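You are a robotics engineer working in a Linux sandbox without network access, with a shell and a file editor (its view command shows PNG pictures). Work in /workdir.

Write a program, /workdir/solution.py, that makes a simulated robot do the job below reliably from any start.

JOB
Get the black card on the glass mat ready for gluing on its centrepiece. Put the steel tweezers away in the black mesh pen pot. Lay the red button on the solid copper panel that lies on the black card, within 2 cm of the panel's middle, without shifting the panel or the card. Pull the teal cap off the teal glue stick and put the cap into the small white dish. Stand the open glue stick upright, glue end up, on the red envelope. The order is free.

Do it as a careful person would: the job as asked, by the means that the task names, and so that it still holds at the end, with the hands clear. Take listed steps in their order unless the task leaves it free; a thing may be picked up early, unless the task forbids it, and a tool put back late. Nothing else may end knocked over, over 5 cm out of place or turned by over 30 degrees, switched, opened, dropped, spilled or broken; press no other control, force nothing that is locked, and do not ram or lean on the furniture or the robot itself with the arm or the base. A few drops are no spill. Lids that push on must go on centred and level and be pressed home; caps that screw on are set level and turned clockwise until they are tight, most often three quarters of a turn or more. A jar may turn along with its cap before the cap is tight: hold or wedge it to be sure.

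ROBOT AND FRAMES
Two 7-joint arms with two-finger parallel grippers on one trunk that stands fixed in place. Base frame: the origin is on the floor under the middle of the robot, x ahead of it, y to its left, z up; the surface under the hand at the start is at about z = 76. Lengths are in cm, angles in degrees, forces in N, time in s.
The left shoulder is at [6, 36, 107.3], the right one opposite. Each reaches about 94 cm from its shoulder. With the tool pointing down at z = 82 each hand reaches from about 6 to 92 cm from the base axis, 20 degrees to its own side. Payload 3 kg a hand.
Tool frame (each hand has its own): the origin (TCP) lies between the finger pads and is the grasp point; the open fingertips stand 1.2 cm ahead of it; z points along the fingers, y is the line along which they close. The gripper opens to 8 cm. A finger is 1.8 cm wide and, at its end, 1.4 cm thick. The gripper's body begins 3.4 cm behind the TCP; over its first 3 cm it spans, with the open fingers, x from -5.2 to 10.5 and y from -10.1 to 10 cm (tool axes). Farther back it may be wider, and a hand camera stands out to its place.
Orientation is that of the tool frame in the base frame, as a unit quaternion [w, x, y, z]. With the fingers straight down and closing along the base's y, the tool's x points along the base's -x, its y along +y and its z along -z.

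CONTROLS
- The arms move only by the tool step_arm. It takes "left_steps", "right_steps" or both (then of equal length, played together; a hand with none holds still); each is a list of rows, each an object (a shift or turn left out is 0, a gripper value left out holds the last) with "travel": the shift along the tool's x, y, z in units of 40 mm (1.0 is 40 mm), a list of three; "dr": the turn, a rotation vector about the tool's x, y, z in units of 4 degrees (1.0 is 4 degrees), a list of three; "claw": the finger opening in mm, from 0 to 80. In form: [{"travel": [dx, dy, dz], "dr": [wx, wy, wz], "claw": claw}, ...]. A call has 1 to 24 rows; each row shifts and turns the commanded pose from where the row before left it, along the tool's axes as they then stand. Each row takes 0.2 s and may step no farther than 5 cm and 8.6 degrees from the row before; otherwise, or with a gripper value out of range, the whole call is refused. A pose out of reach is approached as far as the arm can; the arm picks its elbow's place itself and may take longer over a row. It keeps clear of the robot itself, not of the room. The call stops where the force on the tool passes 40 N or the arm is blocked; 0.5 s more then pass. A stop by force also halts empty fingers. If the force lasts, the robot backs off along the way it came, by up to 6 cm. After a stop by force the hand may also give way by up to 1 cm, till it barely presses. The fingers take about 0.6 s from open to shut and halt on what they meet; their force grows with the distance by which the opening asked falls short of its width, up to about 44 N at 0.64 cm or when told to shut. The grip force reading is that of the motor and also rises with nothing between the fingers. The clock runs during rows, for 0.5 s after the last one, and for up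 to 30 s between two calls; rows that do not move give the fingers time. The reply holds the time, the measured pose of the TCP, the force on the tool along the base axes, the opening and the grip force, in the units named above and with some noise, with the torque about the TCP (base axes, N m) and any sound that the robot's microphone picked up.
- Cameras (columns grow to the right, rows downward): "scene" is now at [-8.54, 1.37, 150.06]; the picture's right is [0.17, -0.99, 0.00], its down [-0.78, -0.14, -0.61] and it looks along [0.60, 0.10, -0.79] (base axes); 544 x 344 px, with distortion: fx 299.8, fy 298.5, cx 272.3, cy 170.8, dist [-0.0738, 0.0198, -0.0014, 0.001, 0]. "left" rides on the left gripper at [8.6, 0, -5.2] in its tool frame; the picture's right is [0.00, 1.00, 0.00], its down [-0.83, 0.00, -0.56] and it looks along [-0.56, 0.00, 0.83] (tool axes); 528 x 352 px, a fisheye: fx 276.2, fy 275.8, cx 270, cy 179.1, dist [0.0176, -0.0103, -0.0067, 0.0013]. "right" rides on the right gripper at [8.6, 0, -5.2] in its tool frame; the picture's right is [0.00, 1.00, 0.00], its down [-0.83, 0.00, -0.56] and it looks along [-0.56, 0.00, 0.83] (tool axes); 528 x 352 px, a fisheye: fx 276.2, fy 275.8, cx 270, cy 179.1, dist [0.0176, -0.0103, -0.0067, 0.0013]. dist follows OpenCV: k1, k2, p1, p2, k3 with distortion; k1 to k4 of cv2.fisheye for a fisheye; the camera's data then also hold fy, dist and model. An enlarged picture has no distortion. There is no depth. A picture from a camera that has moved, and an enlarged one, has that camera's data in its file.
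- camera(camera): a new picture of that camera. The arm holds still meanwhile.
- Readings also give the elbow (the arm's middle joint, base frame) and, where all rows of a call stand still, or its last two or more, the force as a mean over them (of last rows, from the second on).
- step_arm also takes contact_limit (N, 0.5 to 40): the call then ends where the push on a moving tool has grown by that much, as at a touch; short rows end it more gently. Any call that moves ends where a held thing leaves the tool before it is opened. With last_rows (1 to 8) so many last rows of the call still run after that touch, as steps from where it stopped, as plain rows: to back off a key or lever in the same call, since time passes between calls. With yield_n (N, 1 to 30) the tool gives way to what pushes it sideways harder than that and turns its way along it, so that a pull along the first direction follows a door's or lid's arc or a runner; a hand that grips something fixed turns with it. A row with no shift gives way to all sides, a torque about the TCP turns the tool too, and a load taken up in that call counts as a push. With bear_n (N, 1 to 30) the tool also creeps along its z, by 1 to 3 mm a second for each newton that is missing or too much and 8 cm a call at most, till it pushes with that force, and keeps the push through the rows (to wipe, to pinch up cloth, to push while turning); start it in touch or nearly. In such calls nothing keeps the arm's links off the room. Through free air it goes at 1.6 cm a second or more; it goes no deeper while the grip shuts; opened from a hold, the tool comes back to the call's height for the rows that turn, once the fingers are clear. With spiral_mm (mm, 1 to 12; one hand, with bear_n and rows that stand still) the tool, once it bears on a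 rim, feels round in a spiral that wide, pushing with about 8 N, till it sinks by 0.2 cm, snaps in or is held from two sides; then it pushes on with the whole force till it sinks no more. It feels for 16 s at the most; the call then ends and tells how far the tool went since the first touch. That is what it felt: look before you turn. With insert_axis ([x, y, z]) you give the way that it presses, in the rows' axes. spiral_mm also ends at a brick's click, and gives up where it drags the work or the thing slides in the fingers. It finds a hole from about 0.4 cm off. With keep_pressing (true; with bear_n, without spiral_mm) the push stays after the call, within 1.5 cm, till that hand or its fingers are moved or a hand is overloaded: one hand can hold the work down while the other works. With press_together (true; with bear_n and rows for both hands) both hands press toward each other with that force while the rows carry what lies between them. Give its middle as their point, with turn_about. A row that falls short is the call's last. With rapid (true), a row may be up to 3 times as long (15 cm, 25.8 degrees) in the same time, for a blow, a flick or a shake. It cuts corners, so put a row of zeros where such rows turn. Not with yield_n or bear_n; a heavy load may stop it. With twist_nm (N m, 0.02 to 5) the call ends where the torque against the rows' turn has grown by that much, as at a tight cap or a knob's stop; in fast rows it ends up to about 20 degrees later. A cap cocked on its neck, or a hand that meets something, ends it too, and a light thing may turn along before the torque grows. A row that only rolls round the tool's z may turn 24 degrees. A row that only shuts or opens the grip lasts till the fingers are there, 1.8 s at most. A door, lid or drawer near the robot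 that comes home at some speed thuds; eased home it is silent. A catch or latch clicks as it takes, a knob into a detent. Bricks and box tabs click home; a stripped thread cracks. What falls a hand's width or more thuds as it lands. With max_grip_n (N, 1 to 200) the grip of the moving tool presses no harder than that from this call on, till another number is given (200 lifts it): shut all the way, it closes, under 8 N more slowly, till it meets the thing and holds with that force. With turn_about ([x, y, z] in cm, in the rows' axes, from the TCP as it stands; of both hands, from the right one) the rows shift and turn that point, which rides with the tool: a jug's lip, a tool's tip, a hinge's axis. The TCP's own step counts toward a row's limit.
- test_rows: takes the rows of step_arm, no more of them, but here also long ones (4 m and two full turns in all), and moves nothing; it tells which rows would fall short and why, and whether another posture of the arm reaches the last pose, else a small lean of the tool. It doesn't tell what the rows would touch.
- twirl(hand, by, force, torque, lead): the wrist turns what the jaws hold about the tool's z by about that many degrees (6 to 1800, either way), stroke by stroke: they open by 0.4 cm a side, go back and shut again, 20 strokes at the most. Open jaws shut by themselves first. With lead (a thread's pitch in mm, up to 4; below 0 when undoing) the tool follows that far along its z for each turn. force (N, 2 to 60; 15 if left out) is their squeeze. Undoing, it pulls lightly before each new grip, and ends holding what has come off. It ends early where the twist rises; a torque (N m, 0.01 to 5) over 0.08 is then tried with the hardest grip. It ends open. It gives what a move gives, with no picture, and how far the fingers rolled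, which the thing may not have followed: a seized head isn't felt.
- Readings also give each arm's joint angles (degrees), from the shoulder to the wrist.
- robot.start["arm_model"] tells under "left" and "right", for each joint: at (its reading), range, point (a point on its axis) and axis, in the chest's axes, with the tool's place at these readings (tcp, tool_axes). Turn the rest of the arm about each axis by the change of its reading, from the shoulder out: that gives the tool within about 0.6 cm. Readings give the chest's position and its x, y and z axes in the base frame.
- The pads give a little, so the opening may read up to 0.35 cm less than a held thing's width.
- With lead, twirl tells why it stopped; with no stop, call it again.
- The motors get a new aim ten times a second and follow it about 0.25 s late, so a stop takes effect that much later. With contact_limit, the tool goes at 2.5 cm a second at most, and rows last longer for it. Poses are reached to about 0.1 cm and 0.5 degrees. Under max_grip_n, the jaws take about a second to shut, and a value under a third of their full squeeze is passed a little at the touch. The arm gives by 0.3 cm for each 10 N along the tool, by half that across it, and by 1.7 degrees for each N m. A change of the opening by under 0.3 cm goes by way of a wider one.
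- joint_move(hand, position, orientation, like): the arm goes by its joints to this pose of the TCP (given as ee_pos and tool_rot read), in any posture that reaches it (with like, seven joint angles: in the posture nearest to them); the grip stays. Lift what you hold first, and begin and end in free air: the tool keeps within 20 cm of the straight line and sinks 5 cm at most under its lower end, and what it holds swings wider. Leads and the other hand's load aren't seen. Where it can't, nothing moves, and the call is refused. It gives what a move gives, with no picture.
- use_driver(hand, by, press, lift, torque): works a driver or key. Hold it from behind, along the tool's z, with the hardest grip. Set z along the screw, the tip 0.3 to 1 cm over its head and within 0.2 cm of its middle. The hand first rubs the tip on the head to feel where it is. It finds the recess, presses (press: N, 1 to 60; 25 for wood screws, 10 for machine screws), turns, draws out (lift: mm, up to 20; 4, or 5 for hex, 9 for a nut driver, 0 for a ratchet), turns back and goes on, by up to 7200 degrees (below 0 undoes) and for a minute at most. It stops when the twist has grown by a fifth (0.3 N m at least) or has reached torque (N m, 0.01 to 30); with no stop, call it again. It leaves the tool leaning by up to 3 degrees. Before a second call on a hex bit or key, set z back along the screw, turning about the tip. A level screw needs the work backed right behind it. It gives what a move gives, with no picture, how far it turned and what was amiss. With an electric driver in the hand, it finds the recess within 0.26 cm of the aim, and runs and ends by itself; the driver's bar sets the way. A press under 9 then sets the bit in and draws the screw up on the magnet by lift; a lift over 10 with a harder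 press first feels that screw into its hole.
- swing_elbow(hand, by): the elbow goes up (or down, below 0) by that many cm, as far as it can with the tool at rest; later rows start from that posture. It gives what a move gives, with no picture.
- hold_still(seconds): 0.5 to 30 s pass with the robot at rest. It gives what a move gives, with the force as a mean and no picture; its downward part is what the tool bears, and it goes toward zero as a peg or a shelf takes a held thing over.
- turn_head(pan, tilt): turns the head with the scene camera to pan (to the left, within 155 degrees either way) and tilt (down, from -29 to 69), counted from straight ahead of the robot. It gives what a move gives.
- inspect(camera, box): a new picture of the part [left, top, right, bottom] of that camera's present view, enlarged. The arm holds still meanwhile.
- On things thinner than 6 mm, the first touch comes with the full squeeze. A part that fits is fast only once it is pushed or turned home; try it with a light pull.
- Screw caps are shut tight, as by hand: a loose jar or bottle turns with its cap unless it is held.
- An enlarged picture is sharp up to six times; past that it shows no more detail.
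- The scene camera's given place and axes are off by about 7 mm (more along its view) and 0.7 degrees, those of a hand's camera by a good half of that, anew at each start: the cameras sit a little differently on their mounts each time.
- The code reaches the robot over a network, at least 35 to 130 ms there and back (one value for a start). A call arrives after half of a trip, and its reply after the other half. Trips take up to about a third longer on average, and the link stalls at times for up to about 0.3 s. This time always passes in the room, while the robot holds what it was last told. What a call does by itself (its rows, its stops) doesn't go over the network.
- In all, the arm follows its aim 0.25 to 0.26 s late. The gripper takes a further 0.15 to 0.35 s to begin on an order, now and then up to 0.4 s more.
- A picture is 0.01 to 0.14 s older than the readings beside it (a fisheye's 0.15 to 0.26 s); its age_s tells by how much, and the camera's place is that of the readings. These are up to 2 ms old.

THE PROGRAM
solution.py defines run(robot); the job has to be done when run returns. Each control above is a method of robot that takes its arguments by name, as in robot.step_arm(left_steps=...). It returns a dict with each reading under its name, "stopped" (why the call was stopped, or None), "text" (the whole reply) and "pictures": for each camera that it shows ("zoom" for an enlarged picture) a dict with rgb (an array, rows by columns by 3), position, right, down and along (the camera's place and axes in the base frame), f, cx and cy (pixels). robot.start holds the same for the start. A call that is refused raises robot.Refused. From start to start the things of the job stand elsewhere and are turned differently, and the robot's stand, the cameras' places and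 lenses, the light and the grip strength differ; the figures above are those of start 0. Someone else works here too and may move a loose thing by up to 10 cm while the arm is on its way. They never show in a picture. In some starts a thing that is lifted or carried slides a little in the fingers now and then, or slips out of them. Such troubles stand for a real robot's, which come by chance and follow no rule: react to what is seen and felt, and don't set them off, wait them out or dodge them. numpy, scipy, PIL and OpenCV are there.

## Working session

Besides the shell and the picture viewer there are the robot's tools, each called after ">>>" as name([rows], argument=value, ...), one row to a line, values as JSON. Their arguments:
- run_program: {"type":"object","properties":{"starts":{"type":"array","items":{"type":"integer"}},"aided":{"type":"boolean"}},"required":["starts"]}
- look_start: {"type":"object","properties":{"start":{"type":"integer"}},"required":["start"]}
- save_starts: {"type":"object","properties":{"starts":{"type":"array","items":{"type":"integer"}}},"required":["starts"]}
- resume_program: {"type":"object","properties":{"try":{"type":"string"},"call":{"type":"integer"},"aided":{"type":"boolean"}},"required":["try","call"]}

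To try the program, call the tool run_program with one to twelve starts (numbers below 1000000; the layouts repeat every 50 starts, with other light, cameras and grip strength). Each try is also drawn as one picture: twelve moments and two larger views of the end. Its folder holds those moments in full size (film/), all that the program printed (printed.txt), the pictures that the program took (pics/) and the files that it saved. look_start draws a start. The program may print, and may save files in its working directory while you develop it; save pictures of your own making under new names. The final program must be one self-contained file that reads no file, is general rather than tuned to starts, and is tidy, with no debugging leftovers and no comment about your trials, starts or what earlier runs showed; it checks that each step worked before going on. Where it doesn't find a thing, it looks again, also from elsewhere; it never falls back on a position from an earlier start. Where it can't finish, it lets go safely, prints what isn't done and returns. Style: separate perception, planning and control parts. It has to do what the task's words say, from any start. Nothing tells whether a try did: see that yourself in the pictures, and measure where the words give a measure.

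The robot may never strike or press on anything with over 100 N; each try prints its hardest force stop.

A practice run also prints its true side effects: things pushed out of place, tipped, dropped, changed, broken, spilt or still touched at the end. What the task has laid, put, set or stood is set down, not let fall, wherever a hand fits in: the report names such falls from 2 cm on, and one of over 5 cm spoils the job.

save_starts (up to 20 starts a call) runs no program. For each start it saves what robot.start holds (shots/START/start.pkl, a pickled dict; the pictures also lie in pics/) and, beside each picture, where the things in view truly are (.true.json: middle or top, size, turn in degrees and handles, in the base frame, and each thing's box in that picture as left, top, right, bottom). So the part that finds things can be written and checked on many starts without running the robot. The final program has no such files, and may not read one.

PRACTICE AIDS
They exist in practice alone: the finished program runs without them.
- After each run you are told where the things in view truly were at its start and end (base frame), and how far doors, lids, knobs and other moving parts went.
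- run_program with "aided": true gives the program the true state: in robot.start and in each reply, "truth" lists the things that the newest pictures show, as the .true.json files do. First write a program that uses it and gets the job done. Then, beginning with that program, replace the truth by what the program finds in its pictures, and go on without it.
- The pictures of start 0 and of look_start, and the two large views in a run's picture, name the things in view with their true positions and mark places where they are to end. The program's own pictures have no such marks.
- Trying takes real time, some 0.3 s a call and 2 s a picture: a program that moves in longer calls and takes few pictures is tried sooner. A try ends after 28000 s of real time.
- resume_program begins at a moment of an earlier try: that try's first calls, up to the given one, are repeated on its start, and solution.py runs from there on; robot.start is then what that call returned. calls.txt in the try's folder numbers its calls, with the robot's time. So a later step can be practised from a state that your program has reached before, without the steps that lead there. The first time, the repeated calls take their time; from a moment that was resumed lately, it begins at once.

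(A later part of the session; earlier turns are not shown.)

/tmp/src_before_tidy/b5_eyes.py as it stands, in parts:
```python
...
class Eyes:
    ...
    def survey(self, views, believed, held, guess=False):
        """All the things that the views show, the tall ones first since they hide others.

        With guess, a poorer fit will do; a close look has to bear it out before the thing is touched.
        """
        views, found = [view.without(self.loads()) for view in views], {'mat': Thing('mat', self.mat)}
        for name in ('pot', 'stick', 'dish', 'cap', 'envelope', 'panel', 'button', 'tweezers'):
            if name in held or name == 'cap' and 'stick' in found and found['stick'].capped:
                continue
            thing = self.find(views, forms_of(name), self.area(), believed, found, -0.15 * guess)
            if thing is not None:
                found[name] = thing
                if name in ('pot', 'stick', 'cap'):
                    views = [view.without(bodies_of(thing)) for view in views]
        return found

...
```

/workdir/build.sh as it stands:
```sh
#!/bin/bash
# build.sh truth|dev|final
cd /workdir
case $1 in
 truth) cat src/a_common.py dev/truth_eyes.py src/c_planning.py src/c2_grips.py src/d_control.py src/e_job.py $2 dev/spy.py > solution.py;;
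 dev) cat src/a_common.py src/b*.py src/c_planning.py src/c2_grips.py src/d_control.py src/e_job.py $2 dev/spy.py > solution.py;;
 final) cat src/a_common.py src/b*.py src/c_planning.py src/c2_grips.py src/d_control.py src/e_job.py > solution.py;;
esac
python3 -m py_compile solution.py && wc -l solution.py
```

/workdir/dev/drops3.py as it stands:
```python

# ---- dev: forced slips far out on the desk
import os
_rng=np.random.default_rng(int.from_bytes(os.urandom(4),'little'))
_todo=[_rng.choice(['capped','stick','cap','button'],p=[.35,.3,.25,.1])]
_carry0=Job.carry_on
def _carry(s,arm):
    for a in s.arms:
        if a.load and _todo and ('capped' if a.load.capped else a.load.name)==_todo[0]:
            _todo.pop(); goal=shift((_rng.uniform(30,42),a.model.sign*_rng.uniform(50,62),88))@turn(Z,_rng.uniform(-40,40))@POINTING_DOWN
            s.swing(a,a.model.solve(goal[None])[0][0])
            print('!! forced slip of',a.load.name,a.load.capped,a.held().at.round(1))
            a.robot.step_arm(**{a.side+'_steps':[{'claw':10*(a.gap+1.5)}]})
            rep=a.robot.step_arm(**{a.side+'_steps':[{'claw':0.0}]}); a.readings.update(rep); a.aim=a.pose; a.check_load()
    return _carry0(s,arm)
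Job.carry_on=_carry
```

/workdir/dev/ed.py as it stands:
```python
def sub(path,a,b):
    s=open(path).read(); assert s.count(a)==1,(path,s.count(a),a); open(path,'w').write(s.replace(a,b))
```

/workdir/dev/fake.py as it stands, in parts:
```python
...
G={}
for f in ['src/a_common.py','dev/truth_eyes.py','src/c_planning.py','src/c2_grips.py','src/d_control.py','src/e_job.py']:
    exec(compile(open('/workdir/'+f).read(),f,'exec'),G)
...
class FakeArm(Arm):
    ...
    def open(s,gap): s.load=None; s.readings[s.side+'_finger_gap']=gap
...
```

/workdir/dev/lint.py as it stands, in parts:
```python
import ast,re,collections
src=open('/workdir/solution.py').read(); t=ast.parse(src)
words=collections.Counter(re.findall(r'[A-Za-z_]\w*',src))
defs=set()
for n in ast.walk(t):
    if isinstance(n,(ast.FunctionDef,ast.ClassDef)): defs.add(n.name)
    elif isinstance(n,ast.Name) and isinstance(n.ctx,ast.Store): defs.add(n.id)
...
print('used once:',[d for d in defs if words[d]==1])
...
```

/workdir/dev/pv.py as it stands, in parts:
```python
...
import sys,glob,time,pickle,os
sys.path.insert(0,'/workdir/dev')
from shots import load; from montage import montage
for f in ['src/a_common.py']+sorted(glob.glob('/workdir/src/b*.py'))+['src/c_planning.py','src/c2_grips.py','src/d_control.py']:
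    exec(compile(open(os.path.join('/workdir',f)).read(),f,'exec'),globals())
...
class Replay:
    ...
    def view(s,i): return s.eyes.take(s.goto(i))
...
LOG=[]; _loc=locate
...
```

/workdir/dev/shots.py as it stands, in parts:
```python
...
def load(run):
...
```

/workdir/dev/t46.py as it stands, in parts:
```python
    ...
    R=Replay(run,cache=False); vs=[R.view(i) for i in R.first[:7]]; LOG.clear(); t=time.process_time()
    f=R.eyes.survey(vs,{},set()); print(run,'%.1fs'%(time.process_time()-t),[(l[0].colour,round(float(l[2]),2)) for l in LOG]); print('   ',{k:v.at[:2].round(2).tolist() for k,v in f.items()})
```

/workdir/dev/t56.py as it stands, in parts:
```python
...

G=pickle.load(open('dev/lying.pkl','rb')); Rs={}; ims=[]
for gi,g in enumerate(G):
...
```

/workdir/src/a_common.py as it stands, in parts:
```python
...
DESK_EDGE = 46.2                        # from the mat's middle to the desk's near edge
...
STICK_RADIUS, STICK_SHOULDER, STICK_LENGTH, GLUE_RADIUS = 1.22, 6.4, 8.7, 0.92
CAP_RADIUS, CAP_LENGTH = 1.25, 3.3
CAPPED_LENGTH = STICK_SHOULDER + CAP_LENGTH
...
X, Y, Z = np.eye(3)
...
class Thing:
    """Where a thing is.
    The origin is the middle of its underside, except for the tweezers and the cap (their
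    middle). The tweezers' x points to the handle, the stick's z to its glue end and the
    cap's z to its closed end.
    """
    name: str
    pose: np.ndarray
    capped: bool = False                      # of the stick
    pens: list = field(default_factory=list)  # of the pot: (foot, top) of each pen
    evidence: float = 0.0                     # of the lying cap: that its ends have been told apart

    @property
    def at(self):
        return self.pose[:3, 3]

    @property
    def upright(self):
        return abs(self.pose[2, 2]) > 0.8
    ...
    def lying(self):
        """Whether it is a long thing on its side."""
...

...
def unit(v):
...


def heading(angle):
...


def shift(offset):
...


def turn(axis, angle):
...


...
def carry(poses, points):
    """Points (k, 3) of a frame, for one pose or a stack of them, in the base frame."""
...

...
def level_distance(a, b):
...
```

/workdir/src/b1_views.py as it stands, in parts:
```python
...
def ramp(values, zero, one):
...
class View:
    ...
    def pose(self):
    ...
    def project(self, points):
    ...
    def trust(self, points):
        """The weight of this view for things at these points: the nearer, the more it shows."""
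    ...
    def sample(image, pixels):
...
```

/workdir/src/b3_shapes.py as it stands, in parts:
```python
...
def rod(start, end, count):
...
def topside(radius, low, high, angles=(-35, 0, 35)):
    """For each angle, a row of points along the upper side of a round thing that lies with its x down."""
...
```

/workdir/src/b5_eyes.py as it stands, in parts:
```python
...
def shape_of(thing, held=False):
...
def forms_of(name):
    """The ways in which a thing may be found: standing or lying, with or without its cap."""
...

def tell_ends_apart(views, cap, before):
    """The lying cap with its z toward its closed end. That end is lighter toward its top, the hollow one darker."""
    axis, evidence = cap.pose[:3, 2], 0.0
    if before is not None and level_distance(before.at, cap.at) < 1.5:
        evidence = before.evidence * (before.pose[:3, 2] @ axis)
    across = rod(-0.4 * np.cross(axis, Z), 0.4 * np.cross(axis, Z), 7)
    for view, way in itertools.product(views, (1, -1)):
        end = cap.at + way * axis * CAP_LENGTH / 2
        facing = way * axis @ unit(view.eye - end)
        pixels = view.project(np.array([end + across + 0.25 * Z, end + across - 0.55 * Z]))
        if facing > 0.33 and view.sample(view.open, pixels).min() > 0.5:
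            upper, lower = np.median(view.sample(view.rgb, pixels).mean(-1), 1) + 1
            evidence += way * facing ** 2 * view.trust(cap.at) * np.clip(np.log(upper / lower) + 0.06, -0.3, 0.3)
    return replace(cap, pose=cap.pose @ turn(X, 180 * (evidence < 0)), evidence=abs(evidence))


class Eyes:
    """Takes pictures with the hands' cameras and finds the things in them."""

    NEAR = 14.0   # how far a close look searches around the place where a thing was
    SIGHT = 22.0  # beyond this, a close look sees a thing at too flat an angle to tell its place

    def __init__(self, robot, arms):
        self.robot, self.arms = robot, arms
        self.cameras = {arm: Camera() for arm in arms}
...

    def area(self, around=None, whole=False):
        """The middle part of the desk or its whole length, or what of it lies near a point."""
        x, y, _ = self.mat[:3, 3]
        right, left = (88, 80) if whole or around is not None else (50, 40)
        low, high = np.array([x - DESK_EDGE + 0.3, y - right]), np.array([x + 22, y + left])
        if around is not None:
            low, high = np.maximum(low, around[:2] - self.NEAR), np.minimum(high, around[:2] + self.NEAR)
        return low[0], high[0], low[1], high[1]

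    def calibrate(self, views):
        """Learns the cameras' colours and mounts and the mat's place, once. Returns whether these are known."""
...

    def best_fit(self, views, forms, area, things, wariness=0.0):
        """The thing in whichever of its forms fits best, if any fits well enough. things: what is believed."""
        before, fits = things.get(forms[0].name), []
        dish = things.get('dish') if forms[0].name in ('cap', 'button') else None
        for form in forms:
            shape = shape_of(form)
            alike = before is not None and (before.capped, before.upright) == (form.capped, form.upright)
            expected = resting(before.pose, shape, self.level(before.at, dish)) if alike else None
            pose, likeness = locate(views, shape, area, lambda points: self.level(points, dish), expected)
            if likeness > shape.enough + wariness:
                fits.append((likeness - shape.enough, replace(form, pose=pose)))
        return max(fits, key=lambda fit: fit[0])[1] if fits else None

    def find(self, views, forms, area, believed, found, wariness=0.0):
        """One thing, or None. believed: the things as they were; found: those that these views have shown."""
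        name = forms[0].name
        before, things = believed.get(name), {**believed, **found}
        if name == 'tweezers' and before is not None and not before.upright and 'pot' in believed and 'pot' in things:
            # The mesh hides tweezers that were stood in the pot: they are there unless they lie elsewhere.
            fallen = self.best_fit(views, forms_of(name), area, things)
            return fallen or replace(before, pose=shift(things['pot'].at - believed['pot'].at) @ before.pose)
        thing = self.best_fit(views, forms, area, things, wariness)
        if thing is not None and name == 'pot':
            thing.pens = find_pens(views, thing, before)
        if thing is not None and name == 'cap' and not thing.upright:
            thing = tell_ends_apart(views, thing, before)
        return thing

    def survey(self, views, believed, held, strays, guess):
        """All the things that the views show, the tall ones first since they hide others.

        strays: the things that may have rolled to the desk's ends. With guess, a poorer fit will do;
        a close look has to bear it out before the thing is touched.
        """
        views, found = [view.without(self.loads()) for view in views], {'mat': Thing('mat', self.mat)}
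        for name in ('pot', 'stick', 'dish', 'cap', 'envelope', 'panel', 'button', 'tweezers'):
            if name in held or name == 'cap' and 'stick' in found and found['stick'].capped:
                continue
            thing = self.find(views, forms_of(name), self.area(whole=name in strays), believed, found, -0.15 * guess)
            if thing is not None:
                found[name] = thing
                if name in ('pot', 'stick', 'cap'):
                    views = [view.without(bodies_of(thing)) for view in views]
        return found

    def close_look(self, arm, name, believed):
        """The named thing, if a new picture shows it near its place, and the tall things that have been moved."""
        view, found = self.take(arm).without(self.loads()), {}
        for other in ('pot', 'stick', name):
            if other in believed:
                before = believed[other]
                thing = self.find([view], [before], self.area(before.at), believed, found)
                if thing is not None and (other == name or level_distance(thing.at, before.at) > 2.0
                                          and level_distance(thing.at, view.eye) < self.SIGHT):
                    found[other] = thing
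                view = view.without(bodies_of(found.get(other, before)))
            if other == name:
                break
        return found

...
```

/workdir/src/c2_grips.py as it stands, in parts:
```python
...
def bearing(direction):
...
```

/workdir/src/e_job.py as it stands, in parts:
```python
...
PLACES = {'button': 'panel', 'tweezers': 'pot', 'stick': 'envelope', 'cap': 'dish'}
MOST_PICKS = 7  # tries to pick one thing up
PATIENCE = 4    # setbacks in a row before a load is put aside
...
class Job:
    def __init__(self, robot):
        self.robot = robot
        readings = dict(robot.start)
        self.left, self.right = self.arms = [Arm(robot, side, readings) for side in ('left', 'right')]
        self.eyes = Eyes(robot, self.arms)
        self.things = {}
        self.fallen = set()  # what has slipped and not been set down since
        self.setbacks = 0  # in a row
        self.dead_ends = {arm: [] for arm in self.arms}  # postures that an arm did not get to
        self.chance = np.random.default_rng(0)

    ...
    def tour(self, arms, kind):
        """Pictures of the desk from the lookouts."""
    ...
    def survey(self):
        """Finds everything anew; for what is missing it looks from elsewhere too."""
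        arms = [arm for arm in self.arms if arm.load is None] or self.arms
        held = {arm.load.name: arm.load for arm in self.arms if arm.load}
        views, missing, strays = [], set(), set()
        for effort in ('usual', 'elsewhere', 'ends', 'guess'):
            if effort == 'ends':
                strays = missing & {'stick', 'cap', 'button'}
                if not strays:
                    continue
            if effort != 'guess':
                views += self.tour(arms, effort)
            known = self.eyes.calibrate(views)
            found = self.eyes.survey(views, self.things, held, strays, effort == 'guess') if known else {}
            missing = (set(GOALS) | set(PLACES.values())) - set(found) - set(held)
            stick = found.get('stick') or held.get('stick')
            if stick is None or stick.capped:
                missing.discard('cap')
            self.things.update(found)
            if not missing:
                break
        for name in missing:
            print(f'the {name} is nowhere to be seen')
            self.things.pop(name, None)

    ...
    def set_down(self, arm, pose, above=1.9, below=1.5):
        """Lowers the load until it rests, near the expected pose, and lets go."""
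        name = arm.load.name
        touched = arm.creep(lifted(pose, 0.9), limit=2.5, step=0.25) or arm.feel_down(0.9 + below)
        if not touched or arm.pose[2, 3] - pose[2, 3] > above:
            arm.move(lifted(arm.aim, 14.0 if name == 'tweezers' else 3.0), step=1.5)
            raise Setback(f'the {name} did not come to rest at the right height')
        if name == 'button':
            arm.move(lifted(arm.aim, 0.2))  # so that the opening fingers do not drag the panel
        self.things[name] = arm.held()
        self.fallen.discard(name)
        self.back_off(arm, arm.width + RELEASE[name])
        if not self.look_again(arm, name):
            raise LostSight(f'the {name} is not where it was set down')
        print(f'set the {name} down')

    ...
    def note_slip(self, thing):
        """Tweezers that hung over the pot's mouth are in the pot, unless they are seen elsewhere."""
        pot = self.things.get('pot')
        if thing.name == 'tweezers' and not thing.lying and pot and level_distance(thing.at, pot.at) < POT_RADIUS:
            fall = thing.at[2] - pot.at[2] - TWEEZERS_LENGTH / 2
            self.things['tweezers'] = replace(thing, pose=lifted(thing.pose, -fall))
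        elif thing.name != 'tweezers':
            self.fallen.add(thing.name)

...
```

View /workdir/view/a.png

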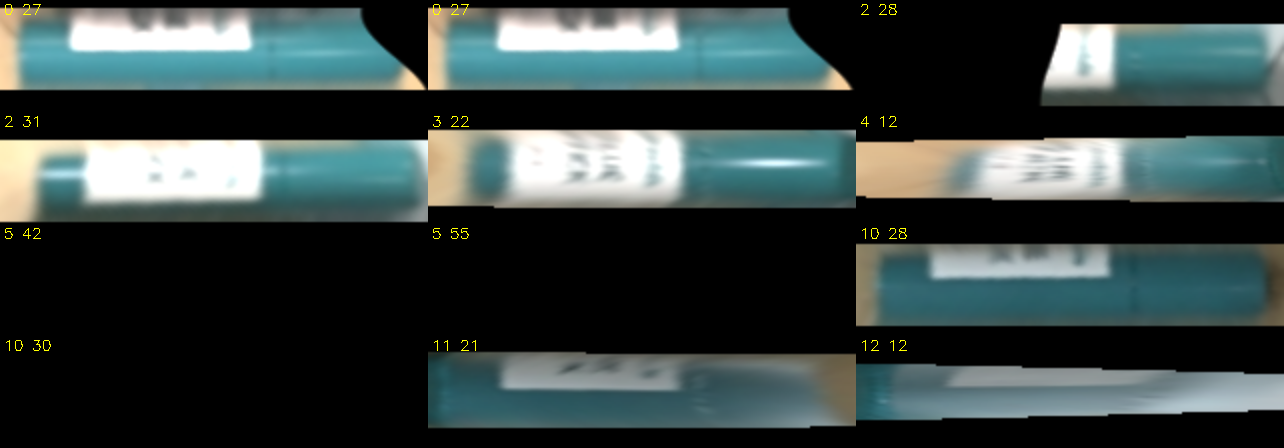

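```bash
cd /workdir && cat > /tmp/e3.py <<'E'
import sys; sys.path.insert(0,'/workdir/dev')
from ed import sub
s=open('src/b5_eyes.py').read()
a=s.index('def tell_ends_apart'); b=s.index('class Eyes')
s=s[:a]+'''def cap_evidence(view, cap):
    """That the lying cap's z points to its closed end, which is lighter toward its top; the hollow end is darker."""
    axis, evidence = cap.pose[:3, 2], 0.0
    across = rod(-0.4 * np.cross(axis, Z), 0.4 * np.cross(axis, Z), 7)
    for way in (1, -1):
        end = cap.at + way * axis * CAP_LENGTH / 2
        facing = way * axis @ unit(view.eye - end)
        pixels = view.project(np.array([end + across + 0.25 * Z, end + across - 0.55 * Z]))
        if facing > 0.33 and view.sample(view.open, pixels).min() > 0.5:
            upper, lower = np.median(view.sample(view.rgb, pixels).mean(-1), 1) + 1
            evidence += way * facing ** 2 * np.clip(np.log(upper / lower) + 0.06, -0.3, 0.3)
    return evidence


def label_evidence(view, stick):
    """That the lying capped stick's z points to its cap: only the other half bears the white label."""
    angles, shades, shown = np.arange(-110, 111, 5), [], True
    outward = heading(180 + angles)[:, None] @ stick.pose[:3, :3].T
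    for low, high in ((1.9, 3.5), (CAPPED_LENGTH - 3.5, CAPPED_LENGTH - 1.9)):
        places = carry(stick.pose, topside(STICK_RADIUS, low, high, angles))
        pixels, facing = view.project(places), (outward * unit(view.eye - places)).sum(-1)
        shades.append(np.log(np.median(view.sample(view.rgb[..., 0], pixels), 1) + 10))
        shown &= ((facing > 0.4) & (view.sample(view.open, pixels) > 0.5)).all(1)
    contrast = shades[0] - shades[1]
    return (np.sign(contrast) * ramp(np.abs(contrast), 0.25, 0.7) * shown).mean()


def tell_ends_apart(views, thing, before):
    """The lying cap or capped stick the right way round, by all that has been seen of it in this place."""
    weigh, middle = (cap_evidence, 0.0) if thing.name == 'cap' else (label_evidence, CAPPED_LENGTH / 2)
    evidence = sum(view.trust(thing.at) * weigh(view, thing) for view in views)
    if before is not None and level_distance(*(t.at + middle * t.pose[:3, 2] for t in (before, thing))) < 1.5:
        evidence += (before.evidence + 0.001) * (before.pose[:3, 2] @ thing.pose[:3, 2])
    reverse = shift(2 * middle * Z) @ turn(X, 180)
    return replace(thing, pose=thing.pose @ reverse if evidence < 0 else thing.pose, evidence=abs(evidence))


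'''+s[b:]
open('src/b5_eyes.py','w').write(s)
sub('src/b5_eyes.py',"if thing is not None and name == 'cap' and not thing.upright:","if thing is not None and thing.lying and (name == 'cap' or thing.capped):")
sub('src/a_common.py',"# of the lying cap: that its ends have been told apart","# of the lying cap or stick: that its ends have been told apart")
sub('src/b5_eyes.py','''    def area(self, around=None, whole=False):
        """The middle part of the desk or its whole length, or what of it lies near a point."""
        x, y, _ = self.mat[:3, 3]
        right, left = (88, 80) if whole or around is not None else (50, 40)
        low, high = np.array([x - DESK_EDGE + 0.3, y - right]), np.array([x + 22, y + left])
        if around is not None:
''','''    def area(self, around=None, strip=False):
        """The desk's middle part or the bare strip all along its near edge, or what of them lies near a point."""
        x, y, _ = self.mat[:3, 3]
        strip = strip or around is not None and not -50 < around[1] - y < 40
        depth, right, left = (-11, 88, 80) if strip else (22, 50, 40)
        low, high = np.array([x - DESK_EDGE + 0.3, y - right]), np.array([x + depth, y + left])
        if around is not None:
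''')
sub('src/b5_eyes.py','''            if likeness > shape.enough + wariness:
                fits.append((likeness - shape.enough, replace(form, pose=pose)))
''','''            margin = likeness - shape.enough - 0.2 * (before is not None and before.capped != form.capped)
            if pose is not None and margin > wariness:
                fits.append((margin, replace(form, pose=pose)))
''')
sub('src/b5_eyes.py','''            thing = self.find(views, forms_of(name), self.area(whole=name in strays), believed, found, -0.15 * guess)
''','''            thing = self.find(views, forms_of(name), self.area(), believed, found, -0.15 * guess)
            if thing is None and name in strays:
                thing = self.find(views, forms_of(name), self.area(strip=True), believed, found, -0.15 * guess)
''')
sub('src/e_job.py',"self.fallen = set()  # what has slipped and not been set down since","self.fallen = {}  # what has slipped and not been set down since, as it was held last")
sub('src/e_job.py',"self.fallen.discard(name)","self.fallen.pop(name, None)")
sub('src/e_job.py',"self.fallen.add(thing.name)","self.fallen[thing.name] = thing")
sub('src/e_job.py',"strays = missing & {'stick', 'cap', 'button'}","strays = missing & {'stick', 'cap'}")
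sub('src/e_job.py','''            known = self.eyes.calibrate(views)
            found = self.eyes.survey(views, self.things, held, strays, effort == 'guess') if known else {}
''','''            believed, known = {**self.fallen, **self.things}, self.eyes.calibrate(views)
            found = self.eyes.survey(views, believed, held, strays, effort == 'guess') if known else {}
''')
E
python3 /tmp/e3.py; cat > dev/t57.py <<'E'
# the lying stick, by the program's own calls
from pv import *
G=pickle.load(open('dev/lying.pkl','rb')); Rs={}; prev=None
for gi,g in enumerate(G):
    if gi in (6,24,25,26,27,28): continue
    R=Rs.get(g['run']) or Replay(g['run']); Rs={g['run']:R}
    c=np.array(g['t']['centre']); views=[R.view(i) for i in g['idx']]; LOG.clear()
    if g['kind']=='survey' or prev is None:
        before=Thing('stick',shift(c+[3,3,8]),g['capped']); E=R.eyes
        th=E.find(views,forms_of('stick'),E.area(),{'stick':before},{}) or E.find(views,forms_of('stick'),E.area(strip=True),{'stick':before},{})
    else:
        th=R.eyes.find(views,[prev],R.eyes.area(prev.at),{'stick':prev},{})
    prev=th or prev
    out=f"{gi} {g['run']} {g['kind']} capped={g['capped']} rel {(c-R.eyes.mat[:3,3])[:2].round(0)} {[round(l[2],2) for l in LOG]}"
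    if th is not None: out+=f' -> capped {th.capped} up {th.upright} err {level_distance(carry(th.pose,4.35*Z[None])[0],c):.1f} dir {bearing(th.pose[:3,2]):.0f} ev {th.evidence:.3f}'
    if g['capped']: out+=f" true {bearing(np.subtract(g['cap']['centre'],c)):.0f}"
    print(out)
E
dev/py dev/t57.py
```

```text
0 013_start6 survey capped=True rel [-17. -29.] [np.float64(0.23), np.float64(0.23), np.float64(0.47), np.float64(0.72)] -> capped True up False err 0.1 dir -27 ev 3.901 true -26
1 033_start408 survey capped=False rel [-19.  49.] [np.float64(0.21), np.float64(0.25), 0.0, 0.0, np.float64(0.23), 0.0, np.float64(0.62), np.float64(0.54)] -> capped False up False err 0.1 dir 180 ev 0.000
2 033_start424 survey capped=True rel [-22. -19.] [np.float64(0.28), np.float64(0.21), np.float64(0.56), np.float64(0.7)] -> capped True up False err 0.2 dir 20 ev 1.775 true 21
3 033_start424 close capped=True rel [-22. -19.] [np.float64(0.76)] -> capped True up False err 0.5 dir 20 ev 2.196 true 21
4 033_start424 close capped=True rel [-22. -19.] [np.float64(0.8)] -> capped True up False err 0.7 dir 20 ev 2.197 true 21
5 034_start408 survey capped=True rel [-31. -60.] [np.float64(0.19), np.float64(0.25), np.float64(0.5), 0.0, 0.0, np.float64(0.13), np.float64(0.55), np.float64(0.63)] -> capped True up False err 1.1 dir 167 ev 0.001 true -20
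7 036_start453 survey capped=False rel [-14.  42.] [np.float64(0.37), 0.0, np.float64(0.41), 0.0, np.float64(0.37), np.float64(0.47), np.float64(0.64), np.float64(0.52)] -> capped False up False err 0.2 dir -135 ev 0.000
8 036_start453 close capped=False rel [-14.  42.] [np.float64(0.4)]
9 036_start453 survey capped=False rel [-14.  42.] [np.float64(0.5), np.float64(0.36), np.float64(0.47), np.float64(0.44)] -> capped False up True err 4.0 dir 0 ev 0.000
10 036_start458 survey capped=True rel [-32. -55.] [np.float64(0.23), np.float64(0.25), np.float64(0.47), 0.0, np.float64(0.34), np.float64(0.43), np.float64(0.71), np.float64(0.8)] -> capped True up False err 0.1 dir -161 ev 0.241 true -160
11 036_start458 close capped=True rel [-32. -55.] [np.float64(0.7)] -> capped True up False err 0.1 dir -159 ev 0.382 true -160
12 036_start458 close capped=True rel [-32. -55.] [np.float64(0.65)] -> capped True up False err 0.2 dir -160 ev 0.383 true -160
13 036_start458 survey capped=False rel [-31.  21.] [np.float64(0.25), np.float64(0.24), np.float64(0.75), np.float64(0.64)] -> capped False up False err 0.1 dir 137 ev 0.000
14 036_start458 close capped=False rel [-31.  21.] [np.float64(0.84)] -> capped False up False err 0.2 dir 137 ev 0.000
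15 036_start458 close capped=False rel [-31.  21.] [np.float64(0.85)] -> capped False up False err 0.2 dir 137 ev 0.000
16 036_start458 close capped=False rel [-31.  21.] [np.float64(0.77)] -> capped False up False err 0.3 dir 137 ev 0.000
17 036_start458 close capped=False rel [-26.  24.] [np.float64(0.76)] -> capped False up False err 0.2 dir -179 ev 0.000
18 036_start458 close capped=False rel [-26.  24.] [np.float64(0.78)] -> capped False up False err 0.3 dir -179 ev 0.000
19 036_start458 close capped=False rel [-26.  24.] [np.float64(0.81)] -> capped False up False err 0.2 dir -179 ev 0.000
20 036_start458 close capped=False rel [-26.  24.] [np.float64(0.7)] -> capped False up False err 0.4 dir -179 ev 0.000
21 036_start458 survey capped=False rel [-26.  24.] [np.float64(0.4), np.float64(0.34), np.float64(0.78), np.float64(0.67)] -> capped False up False err 0.1 dir -177 ev 0.000
22 036_start470 survey capped=False rel [-27.  32.] [np.float64(0.13), np.float64(0.22), np.float64(0.63), np.float64(0.53)] -> capped False up False err 0.1 dir -149 ev 0.000
23 036_start470 survey capped=False rel [-27.  32.] [np.float64(0.39), np.float64(0.28), np.float64(0.46), np.float64(0.38), np.float64(0.29), 0.0, np.float64(0.61), np.float64(0.53)] -> capped False up False err 0.1 dir -146 ev 0.000
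```

```bash
cd /workdir && cat > /tmp/e4.py <<'E'
import sys; sys.path.insert(0,'/workdir/dev')
from ed import sub
sub('src/b5_eyes.py','''    def best_fit(self, views, forms, area, things, wariness=0.0):''','''    def best_fit(self, views, forms, areas, things, wariness=0.0):''')
sub('src/b5_eyes.py','''        for form in forms:
            shape = shape_of(form)''','''        for form, area in itertools.product(forms, areas):
            shape = shape_of(form)''')
sub('src/b5_eyes.py','def find(self, views, forms, area, believed','def find(self, views, forms, areas, believed')
sub('src/b5_eyes.py','forms_of(name), area, things)','forms_of(name), areas, things)')
sub('src/b5_eyes.py','self.best_fit(views, forms, area, things, wariness)','self.best_fit(views, forms, areas, things, wariness)')
sub('src/b5_eyes.py','''            thing = self.find(views, forms_of(name), self.area(), believed, found, -0.15 * guess)
            if thing is None and name in strays:
                thing = self.find(views, forms_of(name), self.area(strip=True), believed, found, -0.15 * guess)
''','''            areas = [self.area(), self.area(strip=True)] if name in strays else [self.area()]
            thing = self.find(views, forms_of(name), areas, believed, found, -0.15 if guess else 0.06 * (name in strays))
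''')
sub('src/b5_eyes.py','[before], self.area(before.at), believed','[before], [self.area(before.at)], believed')
sub('src/e_job.py','''        views, missing, strays = [], set(), set()
        for effort in ('usual', 'elsewhere', 'ends', 'guess'):
            if effort == 'ends':
                strays = missing & {'stick', 'cap'}
                if not strays:
                    continue
            if effort != 'guess':
                views += self.tour(arms, effort)
''','''        views, missing = [], set()
        for effort in ('usual', 'elsewhere', 'ends', 'guess'):
            strays = (missing | set(self.fallen)) & ROLLING
            if effort == 'ends' and not missing & ROLLING:
                continue
            if effort != 'guess':
                views += self.tour(arms, effort)
''')
sub('src/e_job.py',"MOST_PICKS = 7 ","ROLLING = {'stick', 'cap'}\nMOST_PICKS = 7 ")
sub('dev/t57.py',"E.find(views,forms_of('stick'),E.area(),{'stick':before},{}) or E.find(views,forms_of('stick'),E.area(strip=True),{'stick':before},{})","E.find(views,forms_of('stick'),[E.area(),E.area(strip=True)],{'stick':before},{},0.06)")
sub('dev/t57.py',"R.eyes.area(prev.at)","[R.eyes.area(prev.at)]")
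sub('dev/t57.py',"round(l[2],2)","round(float(l[2]),2)")
E
python3 /tmp/e4.py; dev/py dev/t57.py; ./build.sh final; python3 dev/lint.py; sed -n '/    def survey(self):/,/self.things.pop(name, None)/p' src/e_job.py
```

```text
0 013_start6 survey capped=True rel [-17. -29.] [0.23, 0.26, 0.23, 0.21, 0.47, 0.64, 0.72, 0.72] -> capped True up False err 0.1 dir -27 ev 3.840 true -26
1 033_start408 survey capped=False rel [-19.  49.] [0.21, 0.23, 0.25, 0.0, 0.0, 0.62, 0.0, 0.54] -> capped False up False err 0.1 dir 180 ev 0.000
2 033_start424 survey capped=True rel [-22. -19.] [0.28, 0.29, 0.21, 0.24, 0.56, 0.56, 0.7, 0.7] -> capped True up False err 0.2 dir 20 ev 1.775 true 21
3 033_start424 close capped=True rel [-22. -19.] [0.76] -> capped True up False err 0.5 dir 20 ev 2.196 true 21
4 033_start424 close capped=True rel [-22. -19.] [0.8] -> capped True up False err 0.7 dir 20 ev 2.197 true 21
5 034_start408 survey capped=True rel [-31. -60.] [0.19, 0.0, 0.25, 0.13, 0.5, 0.55, 0.0, 0.63] -> capped True up False err 1.1 dir 167 ev 0.001 true -20
7 036_start453 survey capped=False rel [-14.  42.] [0.37, 0.37, 0.0, 0.47, 0.41, 0.64, 0.0, 0.52] -> capped False up False err 0.2 dir -135 ev 0.000
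8 036_start453 close capped=False rel [-14.  42.] [0.4]
9 036_start453 survey capped=False rel [-14.  42.] [0.5, 0.5, 0.36, 0.4, 0.47, 0.62, 0.44, 0.58] -> capped False up False err 0.4 dir -135 ev 0.000
10 036_start458 survey capped=True rel [-32. -55.] [0.23, 0.34, 0.25, 0.43, 0.47, 0.71, 0.0, 0.8] -> capped True up False err 0.1 dir -161 ev 0.241 true -160
11 036_start458 close capped=True rel [-32. -55.] [0.7] -> capped True up False err 0.1 dir -159 ev 0.382 true -160
12 036_start458 close capped=True rel [-32. -55.] [0.65] -> capped True up False err 0.2 dir -160 ev 0.383 true -160
13 036_start458 survey capped=False rel [-31.  21.] [0.25, 0.25, 0.24, 0.0, 0.75, 0.75, 0.64, 0.64] -> capped False up False err 0.1 dir 138 ev 0.000
14 036_start458 close capped=False rel [-31.  21.] [0.84] -> capped False up False err 0.2 dir 138 ev 0.000
15 036_start458 close capped=False rel [-31.  21.] [0.85] -> capped False up False err 0.2 dir 137 ev 0.000
16 036_start458 close capped=False rel [-31.  21.] [0.77] -> capped False up False err 0.2 dir 137 ev 0.000
17 036_start458 close capped=False rel [-26.  24.] [0.76] -> capped False up False err 0.2 dir -179 ev 0.000
18 036_start458 close capped=False rel [-26.  24.] [0.77] -> capped False up False err 0.2 dir 180 ev 0.000
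19 036_start458 close capped=False rel [-26.  24.] [0.81] -> capped False up False err 0.2 dir -179 ev 0.000
20 036_start458 close capped=False rel [-26.  24.] [0.69] -> capped False up False err 0.4 dir -179 ev 0.000
21 036_start458 survey capped=False rel [-26.  24.] [0.4, 0.4, 0.34, 0.34, 0.78, 0.78, 0.67, 0.67] -> capped False up False err 0.1 dir -177 ev 0.000
22 036_start470 survey capped=False rel [-27.  32.] [0.13, 0.34, 0.22, 0.38, 0.63, 0.63, 0.53, 0.53] -> capped False up False err 0.1 dir -149 ev 0.000
23 036_start470 survey capped=False rel [-27.  32.] [0.39, 0.29, 0.28, 0.0, 0.46, 0.61, 0.38, 0.53]
2084 solution.py
used once: []
2085 lines; >120: 1 >130: 0
    def survey(self):
        """Finds everything anew; for what is missing it looks from elsewhere too."""
        arms = [arm for arm in self.arms if arm.load is None] or self.arms
        held = {arm.load.name: arm.load for arm in self.arms if arm.load}
        views, missing = [], set()
        for effort in ('usual', 'elsewhere', 'ends', 'guess'):
            strays = (missing | set(self.fallen)) & ROLLING
            if effort == 'ends' and not missing & ROLLING:
                continue
            if effort != 'guess':
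                views += self.tour(arms, effort)
            believed, known = {**self.fallen, **self.things}, self.eyes.calibrate(views)
            found = self.eyes.survey(views, believed, held, strays, effort == 'guess') if known else {}
            missing = (set(GOALS) | set(PLACES.values())) - set(found) - set(held)
            stick = found.get('stick') or held.get('stick')
            if stick is None or stick.capped:
                missing.discard('cap')
            self.things.update(found)
            if not missing:
                break
        for name in missing:
            print(f'the {name} is nowhere to be seen')
            self.things.pop(name, None)
```

```bash
cd /workdir && cat > /tmp/e5.py <<'E'
import sys; sys.path.insert(0,'/workdir/dev')
from ed import sub
sub('src/b5_eyes.py','''            thing = self.find(views, forms_of(name), areas, believed, found, -0.15 if guess else 0.06 * (name in strays))
''','''            wariness = -0.15 if guess else 0.06 * (name in strays)
            thing = self.find(views, forms_of(name), areas, believed, found, wariness)
''')
E
python3 /tmp/e5.py; ./build.sh final; python3 dev/lint.py; sed -i "s/p=\[.35,.3,.25,.1\]/p=[.5,.35,.15,0]/; s/_rng.uniform(50,62)/_rng.uniform(35,58)/" dev/drops3.py; ./build.sh dev dev/drops3.py
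```

```text
2085 solution.py
used once: []
2086 lines; >120: 0 >130: 0
2170 solution.py
```

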